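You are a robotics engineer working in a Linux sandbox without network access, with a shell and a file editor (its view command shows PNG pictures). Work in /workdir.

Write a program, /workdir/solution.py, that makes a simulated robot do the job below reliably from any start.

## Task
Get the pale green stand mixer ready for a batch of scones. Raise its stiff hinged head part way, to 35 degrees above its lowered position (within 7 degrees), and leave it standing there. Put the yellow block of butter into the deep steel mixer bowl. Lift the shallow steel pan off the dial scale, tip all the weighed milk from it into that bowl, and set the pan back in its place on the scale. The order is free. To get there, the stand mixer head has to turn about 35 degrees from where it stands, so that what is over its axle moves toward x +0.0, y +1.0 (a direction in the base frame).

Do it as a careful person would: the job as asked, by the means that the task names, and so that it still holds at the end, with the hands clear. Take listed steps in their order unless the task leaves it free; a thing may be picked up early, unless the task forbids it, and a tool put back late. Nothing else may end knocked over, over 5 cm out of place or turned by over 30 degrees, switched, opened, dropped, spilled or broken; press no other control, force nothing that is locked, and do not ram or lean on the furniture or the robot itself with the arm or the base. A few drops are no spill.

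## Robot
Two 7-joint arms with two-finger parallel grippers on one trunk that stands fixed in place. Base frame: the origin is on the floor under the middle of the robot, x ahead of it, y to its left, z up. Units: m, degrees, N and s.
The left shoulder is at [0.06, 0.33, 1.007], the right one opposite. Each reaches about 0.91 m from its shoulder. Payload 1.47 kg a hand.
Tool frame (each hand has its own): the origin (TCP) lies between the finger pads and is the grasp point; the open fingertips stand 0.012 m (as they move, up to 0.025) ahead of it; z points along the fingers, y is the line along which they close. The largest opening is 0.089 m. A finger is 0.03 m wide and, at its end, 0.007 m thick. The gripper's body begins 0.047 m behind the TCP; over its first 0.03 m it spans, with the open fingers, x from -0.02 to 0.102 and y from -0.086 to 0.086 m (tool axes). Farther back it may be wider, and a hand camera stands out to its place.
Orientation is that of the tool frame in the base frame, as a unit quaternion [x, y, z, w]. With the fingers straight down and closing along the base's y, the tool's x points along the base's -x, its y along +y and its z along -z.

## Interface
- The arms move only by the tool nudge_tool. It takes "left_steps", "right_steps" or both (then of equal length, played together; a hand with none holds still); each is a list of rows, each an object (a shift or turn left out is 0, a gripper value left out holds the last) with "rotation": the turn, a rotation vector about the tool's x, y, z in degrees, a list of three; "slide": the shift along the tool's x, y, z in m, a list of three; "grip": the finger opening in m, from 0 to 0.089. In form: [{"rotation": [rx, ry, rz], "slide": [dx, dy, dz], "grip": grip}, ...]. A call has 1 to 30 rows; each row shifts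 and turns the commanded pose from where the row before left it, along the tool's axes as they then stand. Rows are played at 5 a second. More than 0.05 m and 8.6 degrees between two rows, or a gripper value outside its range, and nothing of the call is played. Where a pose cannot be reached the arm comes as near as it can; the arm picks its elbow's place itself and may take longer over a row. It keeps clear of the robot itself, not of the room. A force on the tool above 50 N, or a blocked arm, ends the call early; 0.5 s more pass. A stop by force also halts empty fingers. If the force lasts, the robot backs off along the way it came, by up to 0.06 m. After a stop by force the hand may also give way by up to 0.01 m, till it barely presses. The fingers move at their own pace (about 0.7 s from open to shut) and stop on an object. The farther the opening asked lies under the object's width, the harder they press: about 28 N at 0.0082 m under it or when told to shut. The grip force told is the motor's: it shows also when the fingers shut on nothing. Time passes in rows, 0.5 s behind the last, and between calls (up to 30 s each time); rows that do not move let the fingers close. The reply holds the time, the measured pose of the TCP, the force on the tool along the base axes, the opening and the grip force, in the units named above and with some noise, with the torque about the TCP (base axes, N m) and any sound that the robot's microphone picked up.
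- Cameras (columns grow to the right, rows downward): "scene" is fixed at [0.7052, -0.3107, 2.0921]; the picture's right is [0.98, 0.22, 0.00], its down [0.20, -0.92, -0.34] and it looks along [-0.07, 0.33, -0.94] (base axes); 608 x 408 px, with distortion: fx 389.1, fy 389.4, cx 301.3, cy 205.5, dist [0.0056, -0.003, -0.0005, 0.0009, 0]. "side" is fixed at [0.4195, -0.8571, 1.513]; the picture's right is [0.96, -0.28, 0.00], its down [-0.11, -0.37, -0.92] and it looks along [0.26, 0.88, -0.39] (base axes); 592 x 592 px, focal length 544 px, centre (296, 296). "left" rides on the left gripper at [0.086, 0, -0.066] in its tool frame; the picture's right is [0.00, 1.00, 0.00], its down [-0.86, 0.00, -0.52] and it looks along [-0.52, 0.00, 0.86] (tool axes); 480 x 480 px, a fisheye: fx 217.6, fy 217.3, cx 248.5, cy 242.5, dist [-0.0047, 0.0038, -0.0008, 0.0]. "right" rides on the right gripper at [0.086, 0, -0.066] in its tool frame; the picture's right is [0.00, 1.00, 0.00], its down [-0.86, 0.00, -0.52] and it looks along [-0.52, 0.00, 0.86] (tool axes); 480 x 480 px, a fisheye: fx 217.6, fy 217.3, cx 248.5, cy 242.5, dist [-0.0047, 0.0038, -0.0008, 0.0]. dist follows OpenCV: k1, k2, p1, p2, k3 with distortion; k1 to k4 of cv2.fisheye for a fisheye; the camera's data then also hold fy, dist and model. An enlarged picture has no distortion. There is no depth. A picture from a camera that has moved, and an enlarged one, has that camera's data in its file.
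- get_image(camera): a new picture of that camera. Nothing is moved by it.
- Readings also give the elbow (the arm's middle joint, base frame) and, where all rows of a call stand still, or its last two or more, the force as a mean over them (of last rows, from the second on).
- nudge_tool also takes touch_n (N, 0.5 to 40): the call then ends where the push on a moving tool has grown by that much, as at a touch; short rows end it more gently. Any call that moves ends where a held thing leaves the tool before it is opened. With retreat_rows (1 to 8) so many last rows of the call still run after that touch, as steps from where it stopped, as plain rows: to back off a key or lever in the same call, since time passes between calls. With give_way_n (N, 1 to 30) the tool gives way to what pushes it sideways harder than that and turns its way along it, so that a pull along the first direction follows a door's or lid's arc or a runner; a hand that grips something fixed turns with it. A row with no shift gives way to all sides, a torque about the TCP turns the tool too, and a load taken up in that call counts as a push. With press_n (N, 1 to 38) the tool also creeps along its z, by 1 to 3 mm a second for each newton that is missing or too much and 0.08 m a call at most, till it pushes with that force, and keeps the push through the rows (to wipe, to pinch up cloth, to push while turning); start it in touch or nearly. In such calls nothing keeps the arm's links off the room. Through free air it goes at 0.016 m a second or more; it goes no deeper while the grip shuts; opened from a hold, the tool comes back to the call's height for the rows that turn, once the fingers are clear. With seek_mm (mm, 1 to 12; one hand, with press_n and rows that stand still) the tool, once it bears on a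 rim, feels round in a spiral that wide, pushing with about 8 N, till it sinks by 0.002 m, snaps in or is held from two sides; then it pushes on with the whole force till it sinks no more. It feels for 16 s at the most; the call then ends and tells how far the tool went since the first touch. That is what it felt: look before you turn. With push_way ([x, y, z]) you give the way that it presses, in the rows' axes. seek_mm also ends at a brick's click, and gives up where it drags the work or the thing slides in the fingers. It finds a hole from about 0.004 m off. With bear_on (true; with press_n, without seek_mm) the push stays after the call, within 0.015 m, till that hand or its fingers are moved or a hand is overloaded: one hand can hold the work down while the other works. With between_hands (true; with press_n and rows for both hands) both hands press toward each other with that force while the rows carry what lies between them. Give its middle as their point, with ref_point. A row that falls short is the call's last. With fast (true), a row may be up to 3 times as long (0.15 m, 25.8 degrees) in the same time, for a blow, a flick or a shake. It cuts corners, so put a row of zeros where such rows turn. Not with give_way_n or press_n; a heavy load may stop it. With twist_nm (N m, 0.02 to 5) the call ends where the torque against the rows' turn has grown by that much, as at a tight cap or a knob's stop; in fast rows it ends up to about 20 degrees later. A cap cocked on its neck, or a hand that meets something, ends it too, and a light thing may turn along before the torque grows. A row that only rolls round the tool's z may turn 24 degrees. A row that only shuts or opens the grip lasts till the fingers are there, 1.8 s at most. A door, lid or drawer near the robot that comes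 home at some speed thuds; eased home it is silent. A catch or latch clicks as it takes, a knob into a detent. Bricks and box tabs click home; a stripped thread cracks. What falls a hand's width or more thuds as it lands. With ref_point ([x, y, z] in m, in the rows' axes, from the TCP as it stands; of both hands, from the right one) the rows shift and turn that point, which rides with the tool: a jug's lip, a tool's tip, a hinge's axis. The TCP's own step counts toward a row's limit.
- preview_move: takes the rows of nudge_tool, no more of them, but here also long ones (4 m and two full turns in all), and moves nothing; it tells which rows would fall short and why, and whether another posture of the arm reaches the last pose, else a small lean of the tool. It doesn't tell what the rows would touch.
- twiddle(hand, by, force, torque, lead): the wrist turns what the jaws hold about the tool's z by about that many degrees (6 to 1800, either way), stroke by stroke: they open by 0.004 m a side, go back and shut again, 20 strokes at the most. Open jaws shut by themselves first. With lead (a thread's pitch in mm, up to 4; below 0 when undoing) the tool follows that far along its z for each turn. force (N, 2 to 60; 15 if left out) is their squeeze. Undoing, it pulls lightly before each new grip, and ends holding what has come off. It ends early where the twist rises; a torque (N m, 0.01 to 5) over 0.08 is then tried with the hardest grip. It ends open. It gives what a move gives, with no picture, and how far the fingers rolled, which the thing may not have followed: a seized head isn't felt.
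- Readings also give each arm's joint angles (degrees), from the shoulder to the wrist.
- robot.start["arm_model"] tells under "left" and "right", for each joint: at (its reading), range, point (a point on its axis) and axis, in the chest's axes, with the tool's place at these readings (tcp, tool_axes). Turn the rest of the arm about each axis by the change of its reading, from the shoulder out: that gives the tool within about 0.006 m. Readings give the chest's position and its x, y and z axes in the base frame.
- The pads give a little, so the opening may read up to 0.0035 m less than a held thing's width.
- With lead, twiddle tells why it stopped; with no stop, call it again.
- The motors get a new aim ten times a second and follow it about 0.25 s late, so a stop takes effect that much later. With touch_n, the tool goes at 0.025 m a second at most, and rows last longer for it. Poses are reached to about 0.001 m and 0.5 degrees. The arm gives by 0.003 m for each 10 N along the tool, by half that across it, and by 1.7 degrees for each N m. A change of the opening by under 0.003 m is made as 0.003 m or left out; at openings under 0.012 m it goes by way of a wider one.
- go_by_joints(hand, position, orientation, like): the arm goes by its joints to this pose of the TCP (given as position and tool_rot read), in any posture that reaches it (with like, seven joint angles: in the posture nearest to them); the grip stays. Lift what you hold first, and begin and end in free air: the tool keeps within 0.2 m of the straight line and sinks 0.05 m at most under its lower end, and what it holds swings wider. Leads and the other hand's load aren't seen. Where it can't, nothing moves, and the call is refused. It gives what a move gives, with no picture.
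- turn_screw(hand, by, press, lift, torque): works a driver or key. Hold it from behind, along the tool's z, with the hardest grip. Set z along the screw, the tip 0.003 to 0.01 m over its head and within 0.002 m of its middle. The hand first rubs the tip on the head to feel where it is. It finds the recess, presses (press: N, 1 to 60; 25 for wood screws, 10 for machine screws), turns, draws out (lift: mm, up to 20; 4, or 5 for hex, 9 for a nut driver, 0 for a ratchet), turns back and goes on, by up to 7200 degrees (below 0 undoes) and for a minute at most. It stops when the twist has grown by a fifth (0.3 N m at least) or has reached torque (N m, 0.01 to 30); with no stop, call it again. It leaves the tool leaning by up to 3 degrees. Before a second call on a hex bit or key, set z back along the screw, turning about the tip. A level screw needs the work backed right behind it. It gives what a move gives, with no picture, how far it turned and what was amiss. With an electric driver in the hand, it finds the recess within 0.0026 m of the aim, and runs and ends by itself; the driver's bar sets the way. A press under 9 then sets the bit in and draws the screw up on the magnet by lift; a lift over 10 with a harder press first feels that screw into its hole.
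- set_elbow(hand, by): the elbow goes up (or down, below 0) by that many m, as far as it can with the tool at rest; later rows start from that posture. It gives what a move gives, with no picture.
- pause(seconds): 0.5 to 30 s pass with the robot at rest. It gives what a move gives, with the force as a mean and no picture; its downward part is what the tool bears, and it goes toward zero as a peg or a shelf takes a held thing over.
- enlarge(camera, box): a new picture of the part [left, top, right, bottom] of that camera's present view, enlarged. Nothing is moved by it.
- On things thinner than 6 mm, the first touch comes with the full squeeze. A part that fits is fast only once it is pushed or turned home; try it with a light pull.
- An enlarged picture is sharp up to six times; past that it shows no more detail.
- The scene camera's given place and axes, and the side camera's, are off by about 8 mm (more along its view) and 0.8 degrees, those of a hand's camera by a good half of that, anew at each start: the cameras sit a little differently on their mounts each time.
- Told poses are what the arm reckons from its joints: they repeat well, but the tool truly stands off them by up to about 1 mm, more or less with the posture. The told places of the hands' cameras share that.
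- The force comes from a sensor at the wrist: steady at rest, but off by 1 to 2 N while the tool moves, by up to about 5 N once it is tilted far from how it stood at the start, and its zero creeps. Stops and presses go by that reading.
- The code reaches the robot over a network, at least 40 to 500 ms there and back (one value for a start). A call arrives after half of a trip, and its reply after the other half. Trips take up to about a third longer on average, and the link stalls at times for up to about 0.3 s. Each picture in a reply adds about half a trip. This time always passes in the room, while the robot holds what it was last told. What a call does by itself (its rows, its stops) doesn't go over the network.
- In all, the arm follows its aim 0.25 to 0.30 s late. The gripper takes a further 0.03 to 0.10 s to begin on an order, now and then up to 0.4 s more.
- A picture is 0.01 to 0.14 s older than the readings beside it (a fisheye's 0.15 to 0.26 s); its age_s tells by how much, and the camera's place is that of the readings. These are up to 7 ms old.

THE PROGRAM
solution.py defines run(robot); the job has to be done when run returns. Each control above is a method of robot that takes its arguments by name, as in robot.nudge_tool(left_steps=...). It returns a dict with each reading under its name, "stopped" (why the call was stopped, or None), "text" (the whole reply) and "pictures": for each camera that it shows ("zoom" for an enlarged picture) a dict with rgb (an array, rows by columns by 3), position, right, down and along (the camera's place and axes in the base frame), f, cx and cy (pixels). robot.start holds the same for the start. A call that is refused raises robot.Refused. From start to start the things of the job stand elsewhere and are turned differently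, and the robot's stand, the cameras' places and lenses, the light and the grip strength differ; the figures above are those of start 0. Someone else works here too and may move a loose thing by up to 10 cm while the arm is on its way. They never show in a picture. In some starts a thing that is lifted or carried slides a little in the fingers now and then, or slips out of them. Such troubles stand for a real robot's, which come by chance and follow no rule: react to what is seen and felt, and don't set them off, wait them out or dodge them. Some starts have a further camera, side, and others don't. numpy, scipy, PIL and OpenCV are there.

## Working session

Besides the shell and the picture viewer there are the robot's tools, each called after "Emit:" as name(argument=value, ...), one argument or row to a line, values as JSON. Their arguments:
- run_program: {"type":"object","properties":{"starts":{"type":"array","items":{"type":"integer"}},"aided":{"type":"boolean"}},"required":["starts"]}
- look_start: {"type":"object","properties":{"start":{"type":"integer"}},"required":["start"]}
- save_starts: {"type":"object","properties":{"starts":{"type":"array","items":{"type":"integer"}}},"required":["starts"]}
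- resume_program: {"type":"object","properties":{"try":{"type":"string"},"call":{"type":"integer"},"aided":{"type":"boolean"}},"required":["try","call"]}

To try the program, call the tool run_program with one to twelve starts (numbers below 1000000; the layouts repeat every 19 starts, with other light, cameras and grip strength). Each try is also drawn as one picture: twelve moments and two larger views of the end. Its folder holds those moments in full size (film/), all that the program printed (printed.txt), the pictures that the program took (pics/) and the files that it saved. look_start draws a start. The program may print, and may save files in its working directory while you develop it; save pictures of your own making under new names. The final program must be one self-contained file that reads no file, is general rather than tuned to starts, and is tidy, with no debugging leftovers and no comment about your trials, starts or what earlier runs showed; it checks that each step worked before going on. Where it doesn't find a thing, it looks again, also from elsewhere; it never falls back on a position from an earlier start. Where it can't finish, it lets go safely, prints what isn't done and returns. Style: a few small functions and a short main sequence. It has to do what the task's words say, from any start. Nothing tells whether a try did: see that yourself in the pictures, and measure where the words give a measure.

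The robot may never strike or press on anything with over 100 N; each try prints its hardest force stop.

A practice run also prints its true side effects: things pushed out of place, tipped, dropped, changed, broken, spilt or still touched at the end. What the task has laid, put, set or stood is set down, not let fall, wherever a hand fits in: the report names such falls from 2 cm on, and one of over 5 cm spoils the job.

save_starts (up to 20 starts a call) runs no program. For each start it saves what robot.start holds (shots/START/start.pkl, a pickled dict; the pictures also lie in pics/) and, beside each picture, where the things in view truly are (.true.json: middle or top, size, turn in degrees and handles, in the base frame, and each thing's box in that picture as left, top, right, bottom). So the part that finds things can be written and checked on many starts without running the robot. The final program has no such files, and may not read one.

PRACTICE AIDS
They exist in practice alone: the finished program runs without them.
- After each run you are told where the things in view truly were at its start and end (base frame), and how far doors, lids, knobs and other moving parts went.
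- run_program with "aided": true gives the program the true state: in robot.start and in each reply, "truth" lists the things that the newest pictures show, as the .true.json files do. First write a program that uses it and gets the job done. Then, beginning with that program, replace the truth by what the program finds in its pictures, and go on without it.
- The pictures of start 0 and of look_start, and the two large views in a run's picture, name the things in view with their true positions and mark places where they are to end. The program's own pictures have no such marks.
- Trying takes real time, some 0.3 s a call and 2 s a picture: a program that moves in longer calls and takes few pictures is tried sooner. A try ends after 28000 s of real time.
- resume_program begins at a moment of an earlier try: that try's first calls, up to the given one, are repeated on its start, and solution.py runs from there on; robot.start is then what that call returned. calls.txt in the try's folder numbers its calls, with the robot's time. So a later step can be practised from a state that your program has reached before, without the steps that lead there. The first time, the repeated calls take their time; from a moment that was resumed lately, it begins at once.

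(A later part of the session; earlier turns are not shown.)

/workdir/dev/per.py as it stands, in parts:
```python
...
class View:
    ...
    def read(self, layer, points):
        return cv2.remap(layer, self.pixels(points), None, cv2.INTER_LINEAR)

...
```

```bash
cd /workdir; wc -l dev/sol.py; cat dev/sol.py | sed -n 1,330p
```

```text
632 dev/sol.py
"""Ready a stand mixer: raise its head, put the butter into the bowl, pour the milk in after it.

The overhead camera finds each thing roughly; a hand's camera then fixes it from close by.
A spot is (x, y, z, yaw, pitch, roll) in m and degrees; a pose is a 4 x 4 matrix.
"""
from collections import namedtuple

import cv2
import numpy as np
from scipy.spatial.transform import Rotation

UP = np.array([0.0, 0.0, 1.0])
SHOULDER = np.array([0.06, -0.33, 1.007])
LENS_PLACE = np.array([0.086, 0.0, -0.066])
LENS_AXES = np.array([[0, 1, 0], [-0.8561, 0, -0.5168], [-0.5168, 0, 0.8561]]).T

COUNTER = 0.9
BUTTER_SIZE = np.array([0.1, 0.055, 0.036])
BOWL_RADIUS, PAN_RADIUS = 0.099, 0.1375
HINGE = np.array([0.301, 0.0, -0.055])  # from the handle of the lowered head
HEAD_ANGLE = 35

# Lab colours with their tolerances.
YELLOW = (75, 1, 45), (35, 10, 14)
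PALE_GREEN = (75, -9, 17), (28, 6, 14)
GREY = (40, 0, 8), (30, 10, 16)
WHITE = (86, -1, 14), (25, 10, 18)


class Trouble(Exception):
    """A step did not work out."""


# ---------------------------------------------------------------- geometry

def turns(spots):
    return Rotation.from_euler("ZYX", spots[..., 3:], degrees=True).as_matrix()


def frame(x=0.0, y=0.0, z=0.0, yaw=0.0, pitch=0.0, roll=0.0):
    pose = np.eye(4)
    pose[:3, :3], pose[:3, 3] = turns(np.array([x, y, z, yaw, pitch, roll], float)), (x, y, z)
    return pose


def spot_of(pose):
    return np.r_[pose[:3, 3], Rotation.from_matrix(pose[:3, :3]).as_euler("ZYX", degrees=True)]


def difference(start, end):
    """The shift and the turn (a rotation vector in degrees) from one pose to another, in the first one's axes."""
    step = np.linalg.inv(start) @ end
    return step[:3, 3], Rotation.from_matrix(step[:3, :3]).as_rotvec(degrees=True)


def between(start, end, part):
    shift, turn = difference(start, end)
    step = frame(*part * shift)
    step[:3, :3] = Rotation.from_rotvec(part * turn, degrees=True).as_matrix()
    return start @ step


def eased(count):
    part = np.arange(1, count + 1) / count
    return part - np.sin(2 * np.pi * part) / (2 * np.pi)


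def bearing(spot):
    """The direction from the right shoulder to a spot, in degrees."""
    return np.degrees(np.arctan2(spot[1] - SHOULDER[1], spot[0] - SHOULDER[0]))


def from_above(x, y, z, yaw):
    """The right hand pointing down, leaning outward only as far as its reach demands."""
    out = bearing((x, y))
    for lean in range(45):
        pose = frame(x, y, z, out, -lean) @ frame(yaw=yaw - out, roll=180)
        wrist = (np.linalg.inv(pose) @ [*SHOULDER, 1])[:3] + 0.247 * UP
        if np.hypot(wrist[2], np.hypot(*wrist[:2]) - 0.076) < 0.625:
            break
    return pose


def placed(points, spots):
    """A thing's points as they lie with the thing at each of the spots."""
    moved = points.reshape(-1, 3) @ turns(spots).transpose(0, 2, 1) + spots[:, None, :3]
    return moved.reshape(len(spots), *points.shape)


def strokes(ends, count=7):
    ends = np.array(ends, float)
    return np.linspace(ends[:, 0], ends[:, 1], count, axis=1)


def ring(radius, z=0.0, count=49):
    angle = np.linspace(0, 2 * np.pi, count)
    return np.stack([radius * np.cos(angle), radius * np.sin(angle), np.full(count, z)], 1)[None]


def unit(vectors):
    return vectors / np.linalg.norm(vectors, axis=-1, keepdims=True)


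# ---------------------------------------------------------------- seeing

class View:
    """A picture that tells its colours and edges at points of the room."""

    def __init__(self, picture, lens_error=(0, 0, 0), origin=np.eye(4)):
        self.lens = picture
        self.axes = origin[:3, :3].T @ np.array([picture[axis] for axis in ("right", "down", "along")]).T
        self.eye = origin[:3, :3].T @ (picture["position"] - origin[:3, 3]) + self.axes @ lens_error
        lab = cv2.cvtColor(np.float32(picture["rgb"]) / 255, cv2.COLOR_RGB2LAB)
        self.lab = cv2.GaussianBlur(lab, (0, 0), 0.8)
        dx, dy = (cv2.Sobel(self.lab, -1, *order, scale=1 / 8) for order in ((1, 0), (0, 1)))
        xx, yy, xy = (dx * dx).sum(2), (dy * dy).sum(2), (dx * dy).sum(2)
        edges = np.dstack([yy - xx, -2 * xy]) / (xx + yy + 4)[..., None]  # cos and sin of twice their direction
        self.edges = (cv2.GaussianBlur(edges, (0, 0), 0.8) + cv2.GaussianBlur(edges, (0, 0), 3)) / 2

    def pixels(self, points):
        x, y, z = np.moveaxis((points - self.eye) @ self.axes, -1, 0)
        lens, off_axis = self.lens, np.hypot(x, y) + 1e-9
        ray = np.arctan2(off_axis, z)
        if lens.get("model") != "fisheye":
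            ray = np.tan(np.minimum(ray, 1.1))
        k1, k2 = lens.get("dist", (0, 0))[:2]
        scale = lens["f"] * ray * (1 + k1 * ray ** 2 + k2 * ray ** 4) / off_axis
        return np.float32(np.stack([lens["cx"] - 0.5 + scale * x, lens["cy"] - 0.5 + scale * y], -1))

    def colours(self, points):
        return cv2.remap(self.lab, self.pixels(points.reshape(len(points), -1, 3)), None, cv2.INTER_LINEAR)

    def likeness(self, points, colour):
        """For each trial, how much its points show the colour: 0 to 1."""
        return np.exp(-(((self.colours(points) - np.float32(colour[0])) / np.float32(colour[1])) ** 2).sum(-1)).mean(1)

    def outline(self, lines):
        """For each trial, how well edges run along its lines: 0 to 1."""
        uv = self.pixels(lines)
        step = np.diff(uv, axis=2).reshape(len(uv), -1, 2)
        middle = (uv[:, :, 1:] + uv[:, :, :-1]).reshape(step.shape) / 2
        seen = cv2.remap(self.edges, middle, None, cv2.INTER_LINEAR)
        twice = 2 * np.arctan2(step[..., 1], step[..., 0])
        return (seen[..., 0] * np.cos(twice) + seen[..., 1] * np.sin(twice)).mean(1)


def search(score, centre, reach, count=20000):
    """The best-scoring numbers within reach of the centre, and their score."""
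    random, reach = np.random.default_rng(0), np.array(reach, float)
    trials = centre + reach * random.uniform(-1, 1, (count, len(reach)))
    step = 1.5 * reach / count ** (1 / np.count_nonzero(reach))
    for _ in range(12):
        scores = score(trials)
        best = trials[np.argsort(-scores)[:20]]
        trials = np.r_[best, np.repeat(best, 20, 0) + step * random.normal(size=(400, len(reach)))]
        trials, step = np.clip(trials, centre - reach, centre + reach), 0.72 * step
    return best[0], scores.max()


def fingers_score(view, errors, width):
    """How well the hand's own fingertips match if its camera is off its mount by these errors."""
    tip = np.sqrt(0.055 ** 2 - (width / 2 - 0.009) ** 2) - 0.030
    corners = np.array([[15, 7, -14], [15, 7, 0], [15, 0.8, 0], [-15, 0.8, 0], [-15, 0.8, -34]]) / 1000
    finger = strokes(np.stack([corners[:-1], corners[1:]], 1), 8) + [0, width / 2, tip]
    seen = (np.r_[finger, finger * [1, -1, 1]] - LENS_PLACE) @ LENS_AXES
    return view.outline(view.eye + (seen - errors[:, None, None]) @ view.axes.T)


def head_score(view, spots):
    """The lowered head from above: a pale green top with dark vents at its rear. Its origin is the handle."""
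    vents = placed(strokes([[(x, -0.035, 0.06), (x, 0.035, 0.06)] for x in (0.24, 0.265, 0.29)]), spots)
    sides = placed(strokes([[(0.1, y, 0.058), (0.32, y, 0.058)] for y in (-0.058, 0.058)]), spots)
    top = placed(strokes([[(0.05, y, 0.06), (0.325, y, 0.06)] for y in (-0.048, 0.048)]), spots)
    ends = placed(strokes([[(x, -0.03, 0.06), (x, 0.03, 0.06)] for x in (0.05, 0.12, 0.21, 0.325)], 3), spots)
    green = (view.likeness(top, PALE_GREEN) + view.likeness(ends, PALE_GREEN) - view.likeness(vents, PALE_GREEN)) / 2
    return (view.outline(vents) + view.outline(sides)) / 4 + green / 2


def handle_score(view, spots):
    """A bar on two legs, darker than what lies on both sides of it."""
    bar = [[(0, 0, 0), (0, y, 0)] for y in (-0.03, 0.03)] + [[(0.006, y, 0), (0.026, y, 0)] for y in (-0.035, 0.035)]
    middle = placed(strokes(bar), spots)
    across = unit(np.cross(np.gradient(middle, axis=2), middle - view.eye))
    edges = np.concatenate([middle + 0.0052 * across, middle - 0.0052 * across], 1)
    ends = placed(strokes([[(x, y, -0.002), (x, y, 0.002)] for x, y in ((0.002, -0.039), (0.027, 0.039))], 3), spots)
    left, dark, right = (view.colours(middle + gap * across)[..., 0] for gap in (-0.011, 0, 0.011))
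    contrast = np.clip(1 - (dark + 1) / (np.minimum(left, right) + 1), 0, 0.5).mean(1)
    return 0.3 * view.outline(edges) + 0.2 * view.outline(ends) + contrast


def butter_score(view, spots):
    """A yellow block. A side that faces the camera is outlined at its foot, the others at their top."""
    half = BUTTER_SIZE / 2 - 0.0015
    corners = np.array([[1, 1, 0], [-1, 1, 0], [-1, -1, 0], [1, -1, 0], [1, 1, 0]]) * half
    sides = placed(strokes(np.stack([corners[:-1], corners[1:]], 1), 11)[:, 1:-1], spots)
    outward = unit(sides[:, :, 4:5] - spots[:, None, None, :3])
    facing = np.sign((outward * (view.eye - sides[:, :, 4:5])).sum(-1, keepdims=True))
    edges = sides - facing * half[2] * UP
    inside, outside = (view.likeness(edges[:, :, ::2] + gap * outward, YELLOW) for gap in (-0.008, 0.008))
    return (view.outline(edges) + inside - outside) / 2


def bowl_score(view, spots):
    """A rim round a grey wall."""
    wall = placed(ring(0.085, -0.01, 13), spots)
    return 0.75 * view.outline(placed(ring(BOWL_RADIUS), spots)) + (view.likeness(wall, GREY) - view.likeness(wall, WHITE)) / 4


def pan_score(view, spots):
    """A rim round a light floor."""
    floor = placed(ring(0.06, -0.03, 13), spots)
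    return 0.75 * view.outline(placed(ring(PAN_RADIUS), spots)) + view.likeness(floor, WHITE) / 4


# Of each thing: its height, its least and greatest yaw, how far from a guess to seek it, and the score that it needs.
Thing = namedtuple("Thing", "name score height yaws reach least")
HEAD = Thing("mixer head", head_score, COUNTER + 0.287, (45, 135), None, 0.55)
HANDLE = Thing("handle", handle_score, HEAD.height, HEAD.yaws, (0.06, 0.06, 0.005, 0, 0, 0), 0.53)
BUTTER = Thing("butter", butter_score, COUNTER + 0.018, (-100, 100), (0.12, 0.12, 0, 25, 0, 0), 0.33)
BOWL = Thing("bowl", bowl_score, COUNTER + 0.15, (0, 0), (0.14, 0.14, 0, 0, 0, 0), 0.38)
PAN = Thing("pan", pan_score, COUNTER + 0.268, (0, 0), (0.06, 0.06, 0.01, 0, 0, 0), 0.28)


def find(view, thing, guess, reach=None):
    """The spot of a thing near a guess, or None."""
    spot, score = search(lambda spots: thing.score(view, spots), guess, reach or thing.reach)
    return spot if score > thing.least else None


def agree(seen, spot):
    return seen is not None and np.linalg.norm(seen[:3] - spot[:3]) < 0.015 and abs(seen[3] - spot[3]) < 6


# ---------------------------------------------------------------- moving

class Hand:
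    """One arm with its fingers and its camera."""

    def __init__(self, robot, side):
        self.robot, self.side, self.finger_views = robot, side, []
        self.note(robot.start)
        self.home = self.pose
        self.calibrate(robot.start["pictures"][side])

    def note(self, reply):
        self.pose = frame(*reply[self.side + "_position"])
        self.pose[:3, :3] = Rotation.from_quat(reply[self.side + "_tool_rot"]).as_matrix()
        self.width, self.squeeze = reply[self.side + "_width"], reply[self.side + "_gripper_force"]
        self.load = -reply[self.side + "_contact_force"][2]

    @property
    def holding(self):
        return self.squeeze > 1.2 and self.width > 0.003

    def calibrate(self, picture):
        """Work out how far the camera sits off its mount from where it shows the fingers."""
        def score(errors):
            return sum(fingers_score(view, errors, width) for view, width in self.finger_views)

        self.finger_views.append((View(picture), self.width))
        self.lens_error, _ = search(score, 0, (0.018, 0.018, 0.03), 8000)

    def rest(self, seconds=0.5):
        self.note(self.robot.pause(seconds=seconds))

    def look(self, origin=np.eye(4)):
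        self.rest()
        picture = self.robot.get_image(camera=self.side)["pictures"][self.side]
        if len(self.finger_views) < 3 and self.squeeze < 1:
            self.calibrate(picture)
        return View(picture, self.lens_error, origin)

    def play(self, rows, **limits):
        reply = self.robot.nudge_tool(**{self.side + "_steps": rows}, **limits)
        self.note(reply)
        return reply["stopped"]

    def grip(self, width):
        self.play([{"grip": float(width)}, {}, {}])

    def rows(self, poses):
        way = [self.pose]
        for end in poses:
            shift, turn = difference(way[-1], end)
            count = int(max(np.linalg.norm(shift) / 0.045, np.linalg.norm(turn) / 8.4)) + 1
            way += [between(way[-1], end, (row + 1) / count) for row in range(count)]
        steps = [difference(start, end) for start, end in zip(way, way[1:])]
        return [{"slide": shift.tolist(), "rotation": turn.tolist()} for shift, turn in steps]

    def move(self, *poses, **limits):
        """Go through the poses. With touch_n, tell whether a touch ended the move."""
        rows = self.rows(poses)
        for first in range(0, len(rows), 30):
            stopped = self.play(rows[first:first + 30], **limits)
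            if stopped and not limits:
                raise Trouble(stopped)
            if stopped:
                return True
        shift, turn = difference(self.pose, poses[-1])
        if np.linalg.norm(shift) > 0.01 or np.linalg.norm(turn) > 4:
            raise Trouble(f"the {self.side} arm cannot reach that far")
        return False

    def glide(self, end):
        """Go straight to a pose, starting and stopping gently."""
        shift, turn = difference(self.pose, end)
        count = min(30, int(max(np.linalg.norm(shift) / 0.02, np.linalg.norm(turn) / 5)) + 6)
        self.move(*[between(self.pose, end, part) for part in eased(count)])


STANDBY = from_above(0.42, -0.3, 1.2, 30)
LOOKOUTS = {
    "left": (frame(0.47, 0.33, 1.45, pitch=135), frame(0.45, 0.2, 1.47, pitch=130)),
    "right": (from_above(0.33, -0.4, 1.25, 90), from_above(0.5, -0.15, 1.25, 30), STANDBY),
}


def views(hand):
    """The overhead view; then more, with the hand out of its way and looking too."""
    yield View(hand.robot.get_image(camera="scene")["pictures"]["scene"])
    for lookout in LOOKOUTS[hand.side]:
        hand.glide(lookout)
        yield View(hand.robot.get_image(camera="scene")["pictures"]["scene"])
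        yield hand.look()


def locate(hand, thing):
    """Seek a thing all over the counter."""
    middle = np.array([0.65, 0, thing.height, np.mean(thing.yaws), 0, 0])
    reach = 0.4, 0.6, 0, np.ptp(thing.yaws) / 2, 0, 0
```

```bash
cd /workdir; sed -n 330,700p dev/sol.py; cat dev/tail.py; cat dev/rep.sh; ls runs
```

```text
    reach = 0.4, 0.6, 0, np.ptp(thing.yaws) / 2, 0, 0
    for view in views(hand):
        spot, score = search(lambda spots: thing.score(view, spots), middle, reach, 32000)
        if score > max(thing.least, 0.45):
            return spot
    raise Trouble(f"the {thing.name} is nowhere to be seen")


def home_in(hand, thing, spot, approach, gaps):
    """Close in on a thing, fixing its spot anew at each gap. Back off and start over if it has moved."""
    for _ in range(5):
        hand.glide(approach(spot, gaps[0]))
        guess, spot = spot, find(hand.look(), thing, spot)
        if spot is None:
            raise Trouble(f"the {thing.name} is not where it was")
        if not agree(spot, guess):
            continue
        for gap in gaps[1:]:
            seen = None if hand.move(approach(spot, gap), touch_n=5) else find(hand.look(), thing, spot)
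            if not agree(seen, spot):
                break
            spot = seen
        else:
            return spot
    raise Trouble(f"the {thing.name} cannot be approached")


# ---------------------------------------------------------------- the mixer head

HANDLE_GRIP = frame(-0.009, 0.013, 0, -145, 0, -90)
HANDLE_CLEAR = frame(0.045, 0, -0.065)


def swung(handle, angle):
    """The handle's pose with the head raised by an angle."""
    return frame(*handle) @ frame(*HINGE, pitch=angle) @ frame(*-HINGE)


def before_handle(handle, gap):
    return frame(z=gap / 2) @ frame(*handle) @ HANDLE_GRIP @ frame(z=-gap)


def swing_head(hand, handle, angle):
    """Take the handle loosely between the fingers and swing it from its angle to the wanted one."""
    sweep = HEAD_ANGLE - angle + np.sign(HEAD_ANGLE - angle)  # one degree takes up the play
    hand.glide(swung(handle, angle) @ HANDLE_GRIP @ frame(z=-0.06))
    try:
        if hand.move(swung(handle, angle) @ HANDLE_GRIP, touch_n=8):
            raise Trouble("the fingers do not get round the handle")
        hand.grip(0.02)
        hand.move(*[swung(handle, angle + part * sweep) @ HANDLE_GRIP for part in eased(24)])
    finally:
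        hand.grip(0.05)
        hand.glide(hand.pose @ frame(z=-0.06))


def head_angle(hand, handle):
    """The angle at which the hand's camera shows the handle; 0 if it is out of sight, below the hand."""
    angles = np.arange(-2, 52, 0.25)
    scores = handle_score(hand.look(), np.array([spot_of(swung(handle, angle)) for angle in angles]))
    return angles[scores.argmax()] if scores.max() > 0.45 else 0.0


def raise_head(hand):
    try:
        handle, angle = locate(hand, HEAD), 0.0
    finally:
        hand.glide(hand.home)
    hand.grip(0.05)
    hand.glide(before_handle(handle, 0.13) @ HANDLE_CLEAR)
    try:
        handle = home_in(hand, HANDLE, handle, before_handle, (0.13,))
        for _ in range(3):
            swing_head(hand, handle, angle)
            angle = head_angle(hand, handle)
            if abs(angle - HEAD_ANGLE) < 3:
                return
        raise Trouble(f"the head stands at {angle:.0f} degrees")
    finally:
        hand.glide(hand.pose @ frame(z=-0.075) @ HANDLE_CLEAR)
        hand.glide(hand.home)


# ---------------------------------------------------------------- the butter

def over_butter(butter, gap):
    """A hand that has to lean stays higher, to keep its lower finger off the counter."""
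    x, y, z = (frame(*butter) @ [-0.01, 0, 0.009, 1])[:3]
    pose = from_above(x, y, z + gap, butter[3])
    return frame(z=0.035 * np.hypot(*pose[:2, 2])) @ pose


def over_bowl(bowl, gap):
    """Set back from the bowl's axis, so that the camera fits in too."""
    x, y, z = (frame(*bowl[:3], bearing(bowl)) @ [-0.023, 0, 0, 1])[:3]
    return from_above(x, y, z + gap, bearing(bowl))


def roomier_way(butter, bowl, pan):
    """Of the two ways round that the hand can take the butter, the one with room for its camera."""
    def merit(yaw):
        camera = (frame(*butter[:3], yaw) @ [0.095, 0, 0, 1])[:2]
        room = min(np.linalg.norm(camera - bowl[:2]) - 0.14, np.linalg.norm(camera - pan[:2]) - 0.15, 0.04)
        return room - abs(yaw - 30) / 10000

    return max((yaw for yaw in butter[3] + np.arange(-360, 361, 180) if abs(yaw - 30) < 140), key=merit)


def rise(hand):
    x, y, z, yaw = spot_of(hand.pose)[:4]
    if z < 1.14:
        hand.move(*[from_above(x, y, z + part * (1.15 - z), yaw) for part in eased(14)])


def pinch_softly(hand, width):
    """Butter dents: close in the smallest steps that the fingers make, the last one from a light touch."""
    for _ in range(5):
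        for opening in width - 0.004 + 0.0031 * np.arange(4, -1, -1):
            hand.grip(opening)
        first = hand.squeeze
        hand.rest()
        if (first + hand.squeeze) / 2 > 2.7:
            return
        width = hand.width + hand.squeeze / 1600  # butter gives about 1 mm for 1.6 N
    raise Trouble("the fingers do not find the butter")


def take_butter(hand, butter):
    hand.grip(0.089)
    butter = home_in(hand, BUTTER, butter, over_butter, (0.19, 0.04, 0))
    pinch_softly(hand, BUTTER_SIZE[1])
    rise(hand)
    if not hand.holding:
        raise Trouble("the butter is not in the hand")
    return butter


def set_down(hand, approach, spot, lowest):
    """Lower what the hand holds until it is borne, and tell at which gap."""
    level = approach(spot, 0)[2, 3]
    hand.move(*[approach(spot, gap) for gap in np.linspace(hand.pose[2, 3] - level, lowest, 8)[1:]], touch_n=3)
    return hand.pose[2, 3] - level


def lay_in_bowl(hand, bowl):
    for _ in range(3):
        bowl = home_in(hand, BOWL, bowl, over_bowl, (0.11, 0.045))
        if set_down(hand, over_bowl, bowl, -0.12) < -0.072:
            hand.grip(0.066)
            rise(hand)
            return bowl
        rise(hand)
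    raise Trouble("the way into the bowl is blocked")


def put_butter(hand):
    bowl, butter, pan = (locate(hand, thing) for thing in (BOWL, BUTTER, PAN))
    if np.linalg.norm(butter[:2] - bowl[:2]) < 0.07:
        return
    butter[3] = roomier_way(butter, bowl, pan)
    hand.glide(STANDBY)
    try:
        butter = take_butter(hand, butter)
        bowl = lay_in_bowl(hand, bowl)
        if find(hand.look(), BUTTER, bowl - [0, 0, 0.11, 0, 0, 0], (0.05, 0.05, 0.02, 90, 0, 0)) is None:
            raise Trouble("the butter is not seen in the bowl")
    finally:
        rise(hand)
        if hand.holding:
            hand.glide(over_butter(butter, 0.19))
            set_down(hand, over_butter, butter, -0.003)
            hand.grip(0.075)
            rise(hand)
        hand.glide(STANDBY)


# ---------------------------------------------------------------- the milk

PAN_SIDE = 13  # the direction from the pinch to the middle of the pan
PAN_GRIP = frame(x=-0.1345, pitch=47.5) @ frame(x=0.01, yaw=90, roll=90)
POUR_WAY, POUR_TILT = 85, 68
LIP = frame(yaw=55) @ frame(x=PAN_RADIUS)


def before_pan(pan, gap):
    return frame(z=1.75 * max(gap - 0.06, 0)) @ frame(*pan) @ PAN_GRIP @ frame(z=-gap)


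def pouring(bowl, tilt):
    """The pan's pose with its lip over the middle of the bowl; the lip sinks as the pan tilts."""
    height = np.interp(tilt, (0, 10, 35), (0.15, 0.06, 0.018))
    return frame(*bowl[:2], bowl[2] + height, POUR_WAY) @ frame(x=-0.005, pitch=tilt) @ np.linalg.inv(LIP)


def tilt_of(pose):
    return np.degrees(np.arccos(min(pose[2, 2], 1)))


def grip_on_pan(hand):
    """The hand's pose as seen from the pan, which may have slid in the fingers."""
    def middles(slides):
        return np.c_[slides[:, :3] + pinch - turns(slides) @ pinch, slides[:, 3:]]

    view, pinch = hand.look(hand.pose @ np.linalg.inv(PAN_GRIP)), PAN_GRIP[:3, 3]
    if not hand.holding:
        raise Trouble("the pan is not in the hand")
    slide, score = search(lambda slides: pan_score(view, middles(slides)), 0, (0.003, 0, 0.006, 18, 12, 18), 30000)
    return np.linalg.inv(frame(*middles(slide[None])[0])) @ PAN_GRIP if score > PAN.least else PAN_GRIP


def find_place(hand):
    """Where the pan stands on the scale, turned so that the hand takes it from the robot's side."""
    pan = locate(hand, PAN)
    pan[3] = PAN_SIDE
    hand.grip(0.04)
    return home_in(hand, PAN, pan, before_pan, (0.1, 0.06))


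def take_pan(hand, place):
    home_in(hand, PAN, place, before_pan, (0.06, 0))
    for width in (0.025, 0.018, 0.013, 0):
        hand.grip(width)
    hand.glide(frame(z=0.04) @ hand.pose)


def hover(hand, place):
    """Hold the pan level over its place; tell the grip on it."""
    grip = grip_on_pan(hand)
    hand.glide(frame(z=0.04) @ frame(*place) @ grip)
    hand.rest()
    return grip


def leave_pan(hand, place):
    """Set the pan down if the hand has it, let go and draw the hand back."""
    if hand.holding:
        hand.move(frame(z=-0.012) @ frame(*place) @ hover(hand, place), touch_n=3)
    hand.grip(0.04)
    hand.glide(hand.pose @ frame(z=-0.06))
    hand.glide(before_pan(place, 0.06))


def tip_pan(hand, bowl):
    grip = grip_on_pan(hand)
    bowl = home_in(hand, BOWL, bowl, lambda bowl, gap: frame(0.05, 0.03, gap) @ pouring(bowl, 0) @ grip, (0.13,))
    grip = grip_on_pan(hand)
    hand.glide(pouring(bowl, 10) @ grip)
    try:
        hand.move(*[pouring(bowl, 10 + part * (POUR_TILT - 10)) @ grip for part in eased(30)])
        grip = grip_on_pan(hand)
        if tilt_of(hand.pose @ np.linalg.inv(grip)) < POUR_TILT - 5:
            hand.glide(pouring(bowl, POUR_TILT) @ grip)
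        hand.rest(2)
    finally:
        tilt = tilt_of(hand.pose @ np.linalg.inv(grip))
        hand.move(*[pouring(bowl, (1 - part) * tilt) @ grip for part in eased(20)])


def pour_milk(hand, place):
    bowl = locate(hand, BOWL)
    try:
        take_pan(hand, place)
        hand.rest()
        full = hand.load
        tip_pan(hand, bowl)
        hover(hand, place)
        if full - hand.load < 0.2:
            raise Trouble("the pan has not become lighter")
    except Trouble:
        leave_pan(hand, place)
        raise


def return_pan(hand, place):
    try:
        if not hand.holding:
            take_pan(hand, place)
    finally:
        leave_pan(hand, place)
    if not agree(find(hand.look(), PAN, place), place):
        raise Trouble("the pan does not sit in its place")


# ---------------------------------------------------------------- the job

def attempt(name, step, hand, *more):
    for _ in range(4):
        try:
            return step(hand, *more)
        except (Trouble, hand.robot.Refused) as trouble:
            why = trouble
    print(f"Not done: {name} ({why})")


def run(robot):
    left, right = Hand(robot, "left"), Hand(robot, "right")
    attempt("raising the mixer head", raise_head, left)
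    attempt("putting the butter into the bowl", put_butter, right)
    place = attempt("finding the pan to pour the milk from", find_place, right)
    if place is not None:
        attempt("pouring the milk into the bowl", pour_milk, right, place)
        attempt("setting the pan back on the scale", return_pan, right, place)
    attempt("taking the hand away", Hand.glide, right, STANDBY)


# ---- development logging
import builtins, pickle, sys, traceback
OUT = open('out.txt', 'w'); LOG = []; NOW = dict(truth={}, t=0)
np.set_printoptions(precision=3, suppress=True, linewidth=200)
def say(*a): builtins.print('%6.1f' % NOW['t'], *a, file=OUT, flush=True)
def print(*a): say('PRINT', *a); builtins.print(*a)
def caller(): return '<'.join(f.name for f in traceback.extract_stack()[::-1] if f.name in STEPS)[:60]
STEPS = {k for k, v in list(globals().items()) if callable(v) and getattr(v, '__module__', 0) == __name__} - {'run', 'attempt', 'search', 'say', 'caller', 'print'}
class Spy:
    def __init__(s, robot): s.robot = robot; s.start = robot.start; s.Refused = robot.Refused; s.last = {}; s.see(robot.start)
    def see(s, r):
        NOW['t'] = r.get('t', NOW['t'])
        if 'right_position' in r: NOW['r'] = r
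        for t in r.get('truth', []):
            n = t['name']; NOW['truth'][n] = t
            if n in ('butter', 'mixer bowl', 'scale pan', 'stand mixer') and 'right_position' in r:
                c = np.array(t['centre']); p = np.array(r['right_position']); held = r['right_gripper_force'] > 1.2 and np.linalg.norm(c - p) < (0.17 if n == 'scale pan' else .06) and n in ('butter', 'scale pan')
                v = (c - p) @ Rotation.from_quat(r['right_tool_rot']).as_matrix() if held else c
                if n in s.last and s.last[n][0] == held and np.linalg.norm(v - s.last[n][1]) > 0.004: say('  **', n, 'in hand' if held else 'world', s.last[n][1], '->', v, 'yaw', t['yaw'], 'tilt', t.get('tilt'), 'tcp', p)
                s.last[n] = held, v
    def __getattr__(s, name):
        def call(**kw):
            r = getattr(s.robot, name)(**kw); s.see(r)
            if name == 'nudge_tool':
                h = 'left' if 'left_steps' in kw else 'right'; rows = kw[h + '_steps']
                say('  ', caller(), len(rows), rows[0].get('grip', ''), 'at', r[h + '_position'], 'F', r[h + '_contact_force'], 'w', r[h + '_width'], r[h + '_gripper_force'], 'q', np.round(r[h + '_joint angles']).astype(int).tolist(), r['stopped'] or '', 'SHORT' * ('short' in r['text']), [l for l in r['text'].split('\n') if 'sound' in l or 'heard' in l] or '')
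            if name == 'get_image': LOG.append(dict(tag=caller(), cam=r['pictures'][kw['camera']], truth=dict(NOW['truth']), r={k: v for k, v in NOW['r'].items() if k not in ('pictures', 'truth', 'text')}, t=NOW['t']))
            return r
        return call
def true_spot(name):
    T = NOW['truth']
    try:
        if name in ('mixer head', 'handle'):
            h = T['stand mixer head']; b = np.cross(h['axis'], UP); return np.r_[h['handles'][0], np.degrees(np.arctan2(b[1], b[0]))]
        t = T[{'butter': 'butter', 'bowl': 'mixer bowl', 'pan': 'scale pan'}[name]]; c = np.array(t['centre']); a = np.radians(t['yaw'])
        if name == 'bowl': return np.r_[c + [-.0185 * np.cos(a), -.0185 * np.sin(a), .075], 0]
        return np.r_[c + [0, 0, .021 * (name == 'pan')], t['yaw']]
    except KeyError: return np.zeros(4)
_search = search
def search(score, centre, reach, *a):
    x, sc = _search(score, centre, reach, *a); f = sys._getframe(1); thing = f.f_locals.get('thing')
    if thing:
        e = (x[:4] - true_spot(thing.name)) * [1000, 1000, 1000, 1]; e[3] = (e[3] + 90) % 180 - 90 if thing.name not in ('pan', 'bowl') else 0
        say('SEE', caller(), thing.name, x, 'err', e.round(1), 'score %.2f' % sc)
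    else: say('FIT', f.f_code.co_name, x * ([1000] * 3 + [1] * (len(x) - 3)), 'score %.2f' % sc, NOW['truth'].get('scale pan', {}).get('tilt'))
    if LOG: LOG[-1].setdefault('fits', []).append((thing and thing.name, x, sc))
    return x, sc
def _init(s, *a): Exception.__init__(s, *a); say('TROUBLE', caller(), *a)
Trouble.__init__ = _init
_ha = head_angle
def head_angle(h, s):
    a = _ha(h, s); say('SEE head angle', a, 'true', NOW['truth'].get('stand mixer head', {}).get('now')); return a
_run = run
def run(robot):
    try: _run(Spy(robot))
    except Exception: say(traceback.format_exc()); raise
    finally: pickle.dump(LOG, open('log.pkl', 'wb'))
#!/bin/bash
# brief report of dev runs
for d in runs/$1_start*; do echo "== $d"; grep -E "PRINT|\*\*|SHORT|TROUBLE|Traceback|sound|head angle" $d/out.txt | cut -c1-${2:-170}; done
for d in runs/$1_start*; do echo -n "$d: "; grep -E "  pinch_softly" $d/out.txt | sed -E 's/.* 3 (0\.0[0-9]{2,3}).* w ([0-9.]+) ([0-9.]+) q[^]]*\] *(stopped)?.*/\1>\2,\3\4/' | awk -F'>' '$1<0.0542' | tr '\n' ' '; echo; done
python3 - $1 <<'P'
import sys,glob,re,collections
for d in sorted(glob.glob(f'runs/{sys.argv[1]}_start*')):
    m=collections.OrderedDict()
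    for l in open(d+'/out.txt'):
        g=re.search(r'SEE (\S+) (mixer head|\w+) \[.*err \[(.*)\] score (\S+)',l)
        if g:
            k=('L' if g[1].startswith('locate') else 'h')+g[2][:3]; e=[float(x) for x in g[3].split()]
            a=m.setdefault(k,[9,0]); a[0]=min(a[0],float(g[4])); a[1]=max(a[1],(e[0]**2+e[1]**2)**.5)
    print(d[9:],' '.join('%s %.2f/%.0f'%(k,*v) for k,v in m.items()))
P
002_start0
003_start0
004_start0
005_start0
006_start0
006_start11
007_start0
007_start11
007_start2
007_start3
008_start0
008_start1
008_start11
008_start14
008_start15
008_start17
008_start18
008_start5
008_start7
008_start8
009_start14
009_start15
009_start7
009_start8
010_start0
011_start0
012_start0
012_start1
012_start14
013_start11
013_start15
013_start17
013_start2
013_start3
013_start4
013_start6
013_start8
014_start15
014_start17
014_start8
015_start11
015_start15
015_start17
015_start26
015_start34
015_start4
016_start1
016_start11
016_start15
016_start18
016_start34
016_start4
017_start15
017_start18
017_start4
018_start15
018_start28
018_start29
018_start31
018_start32
018_start34
018_start35
018_start4
019_start35
021_start35
022_start1
022_start31
022_start32
023_start1
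023_start32
```

```bash
cd /workdir; cat dev/sol.py dev/tail.py > solution.py; python3 -c "import ast;ast.parse(open('solution.py').read())"
```

```text
(no output)
```

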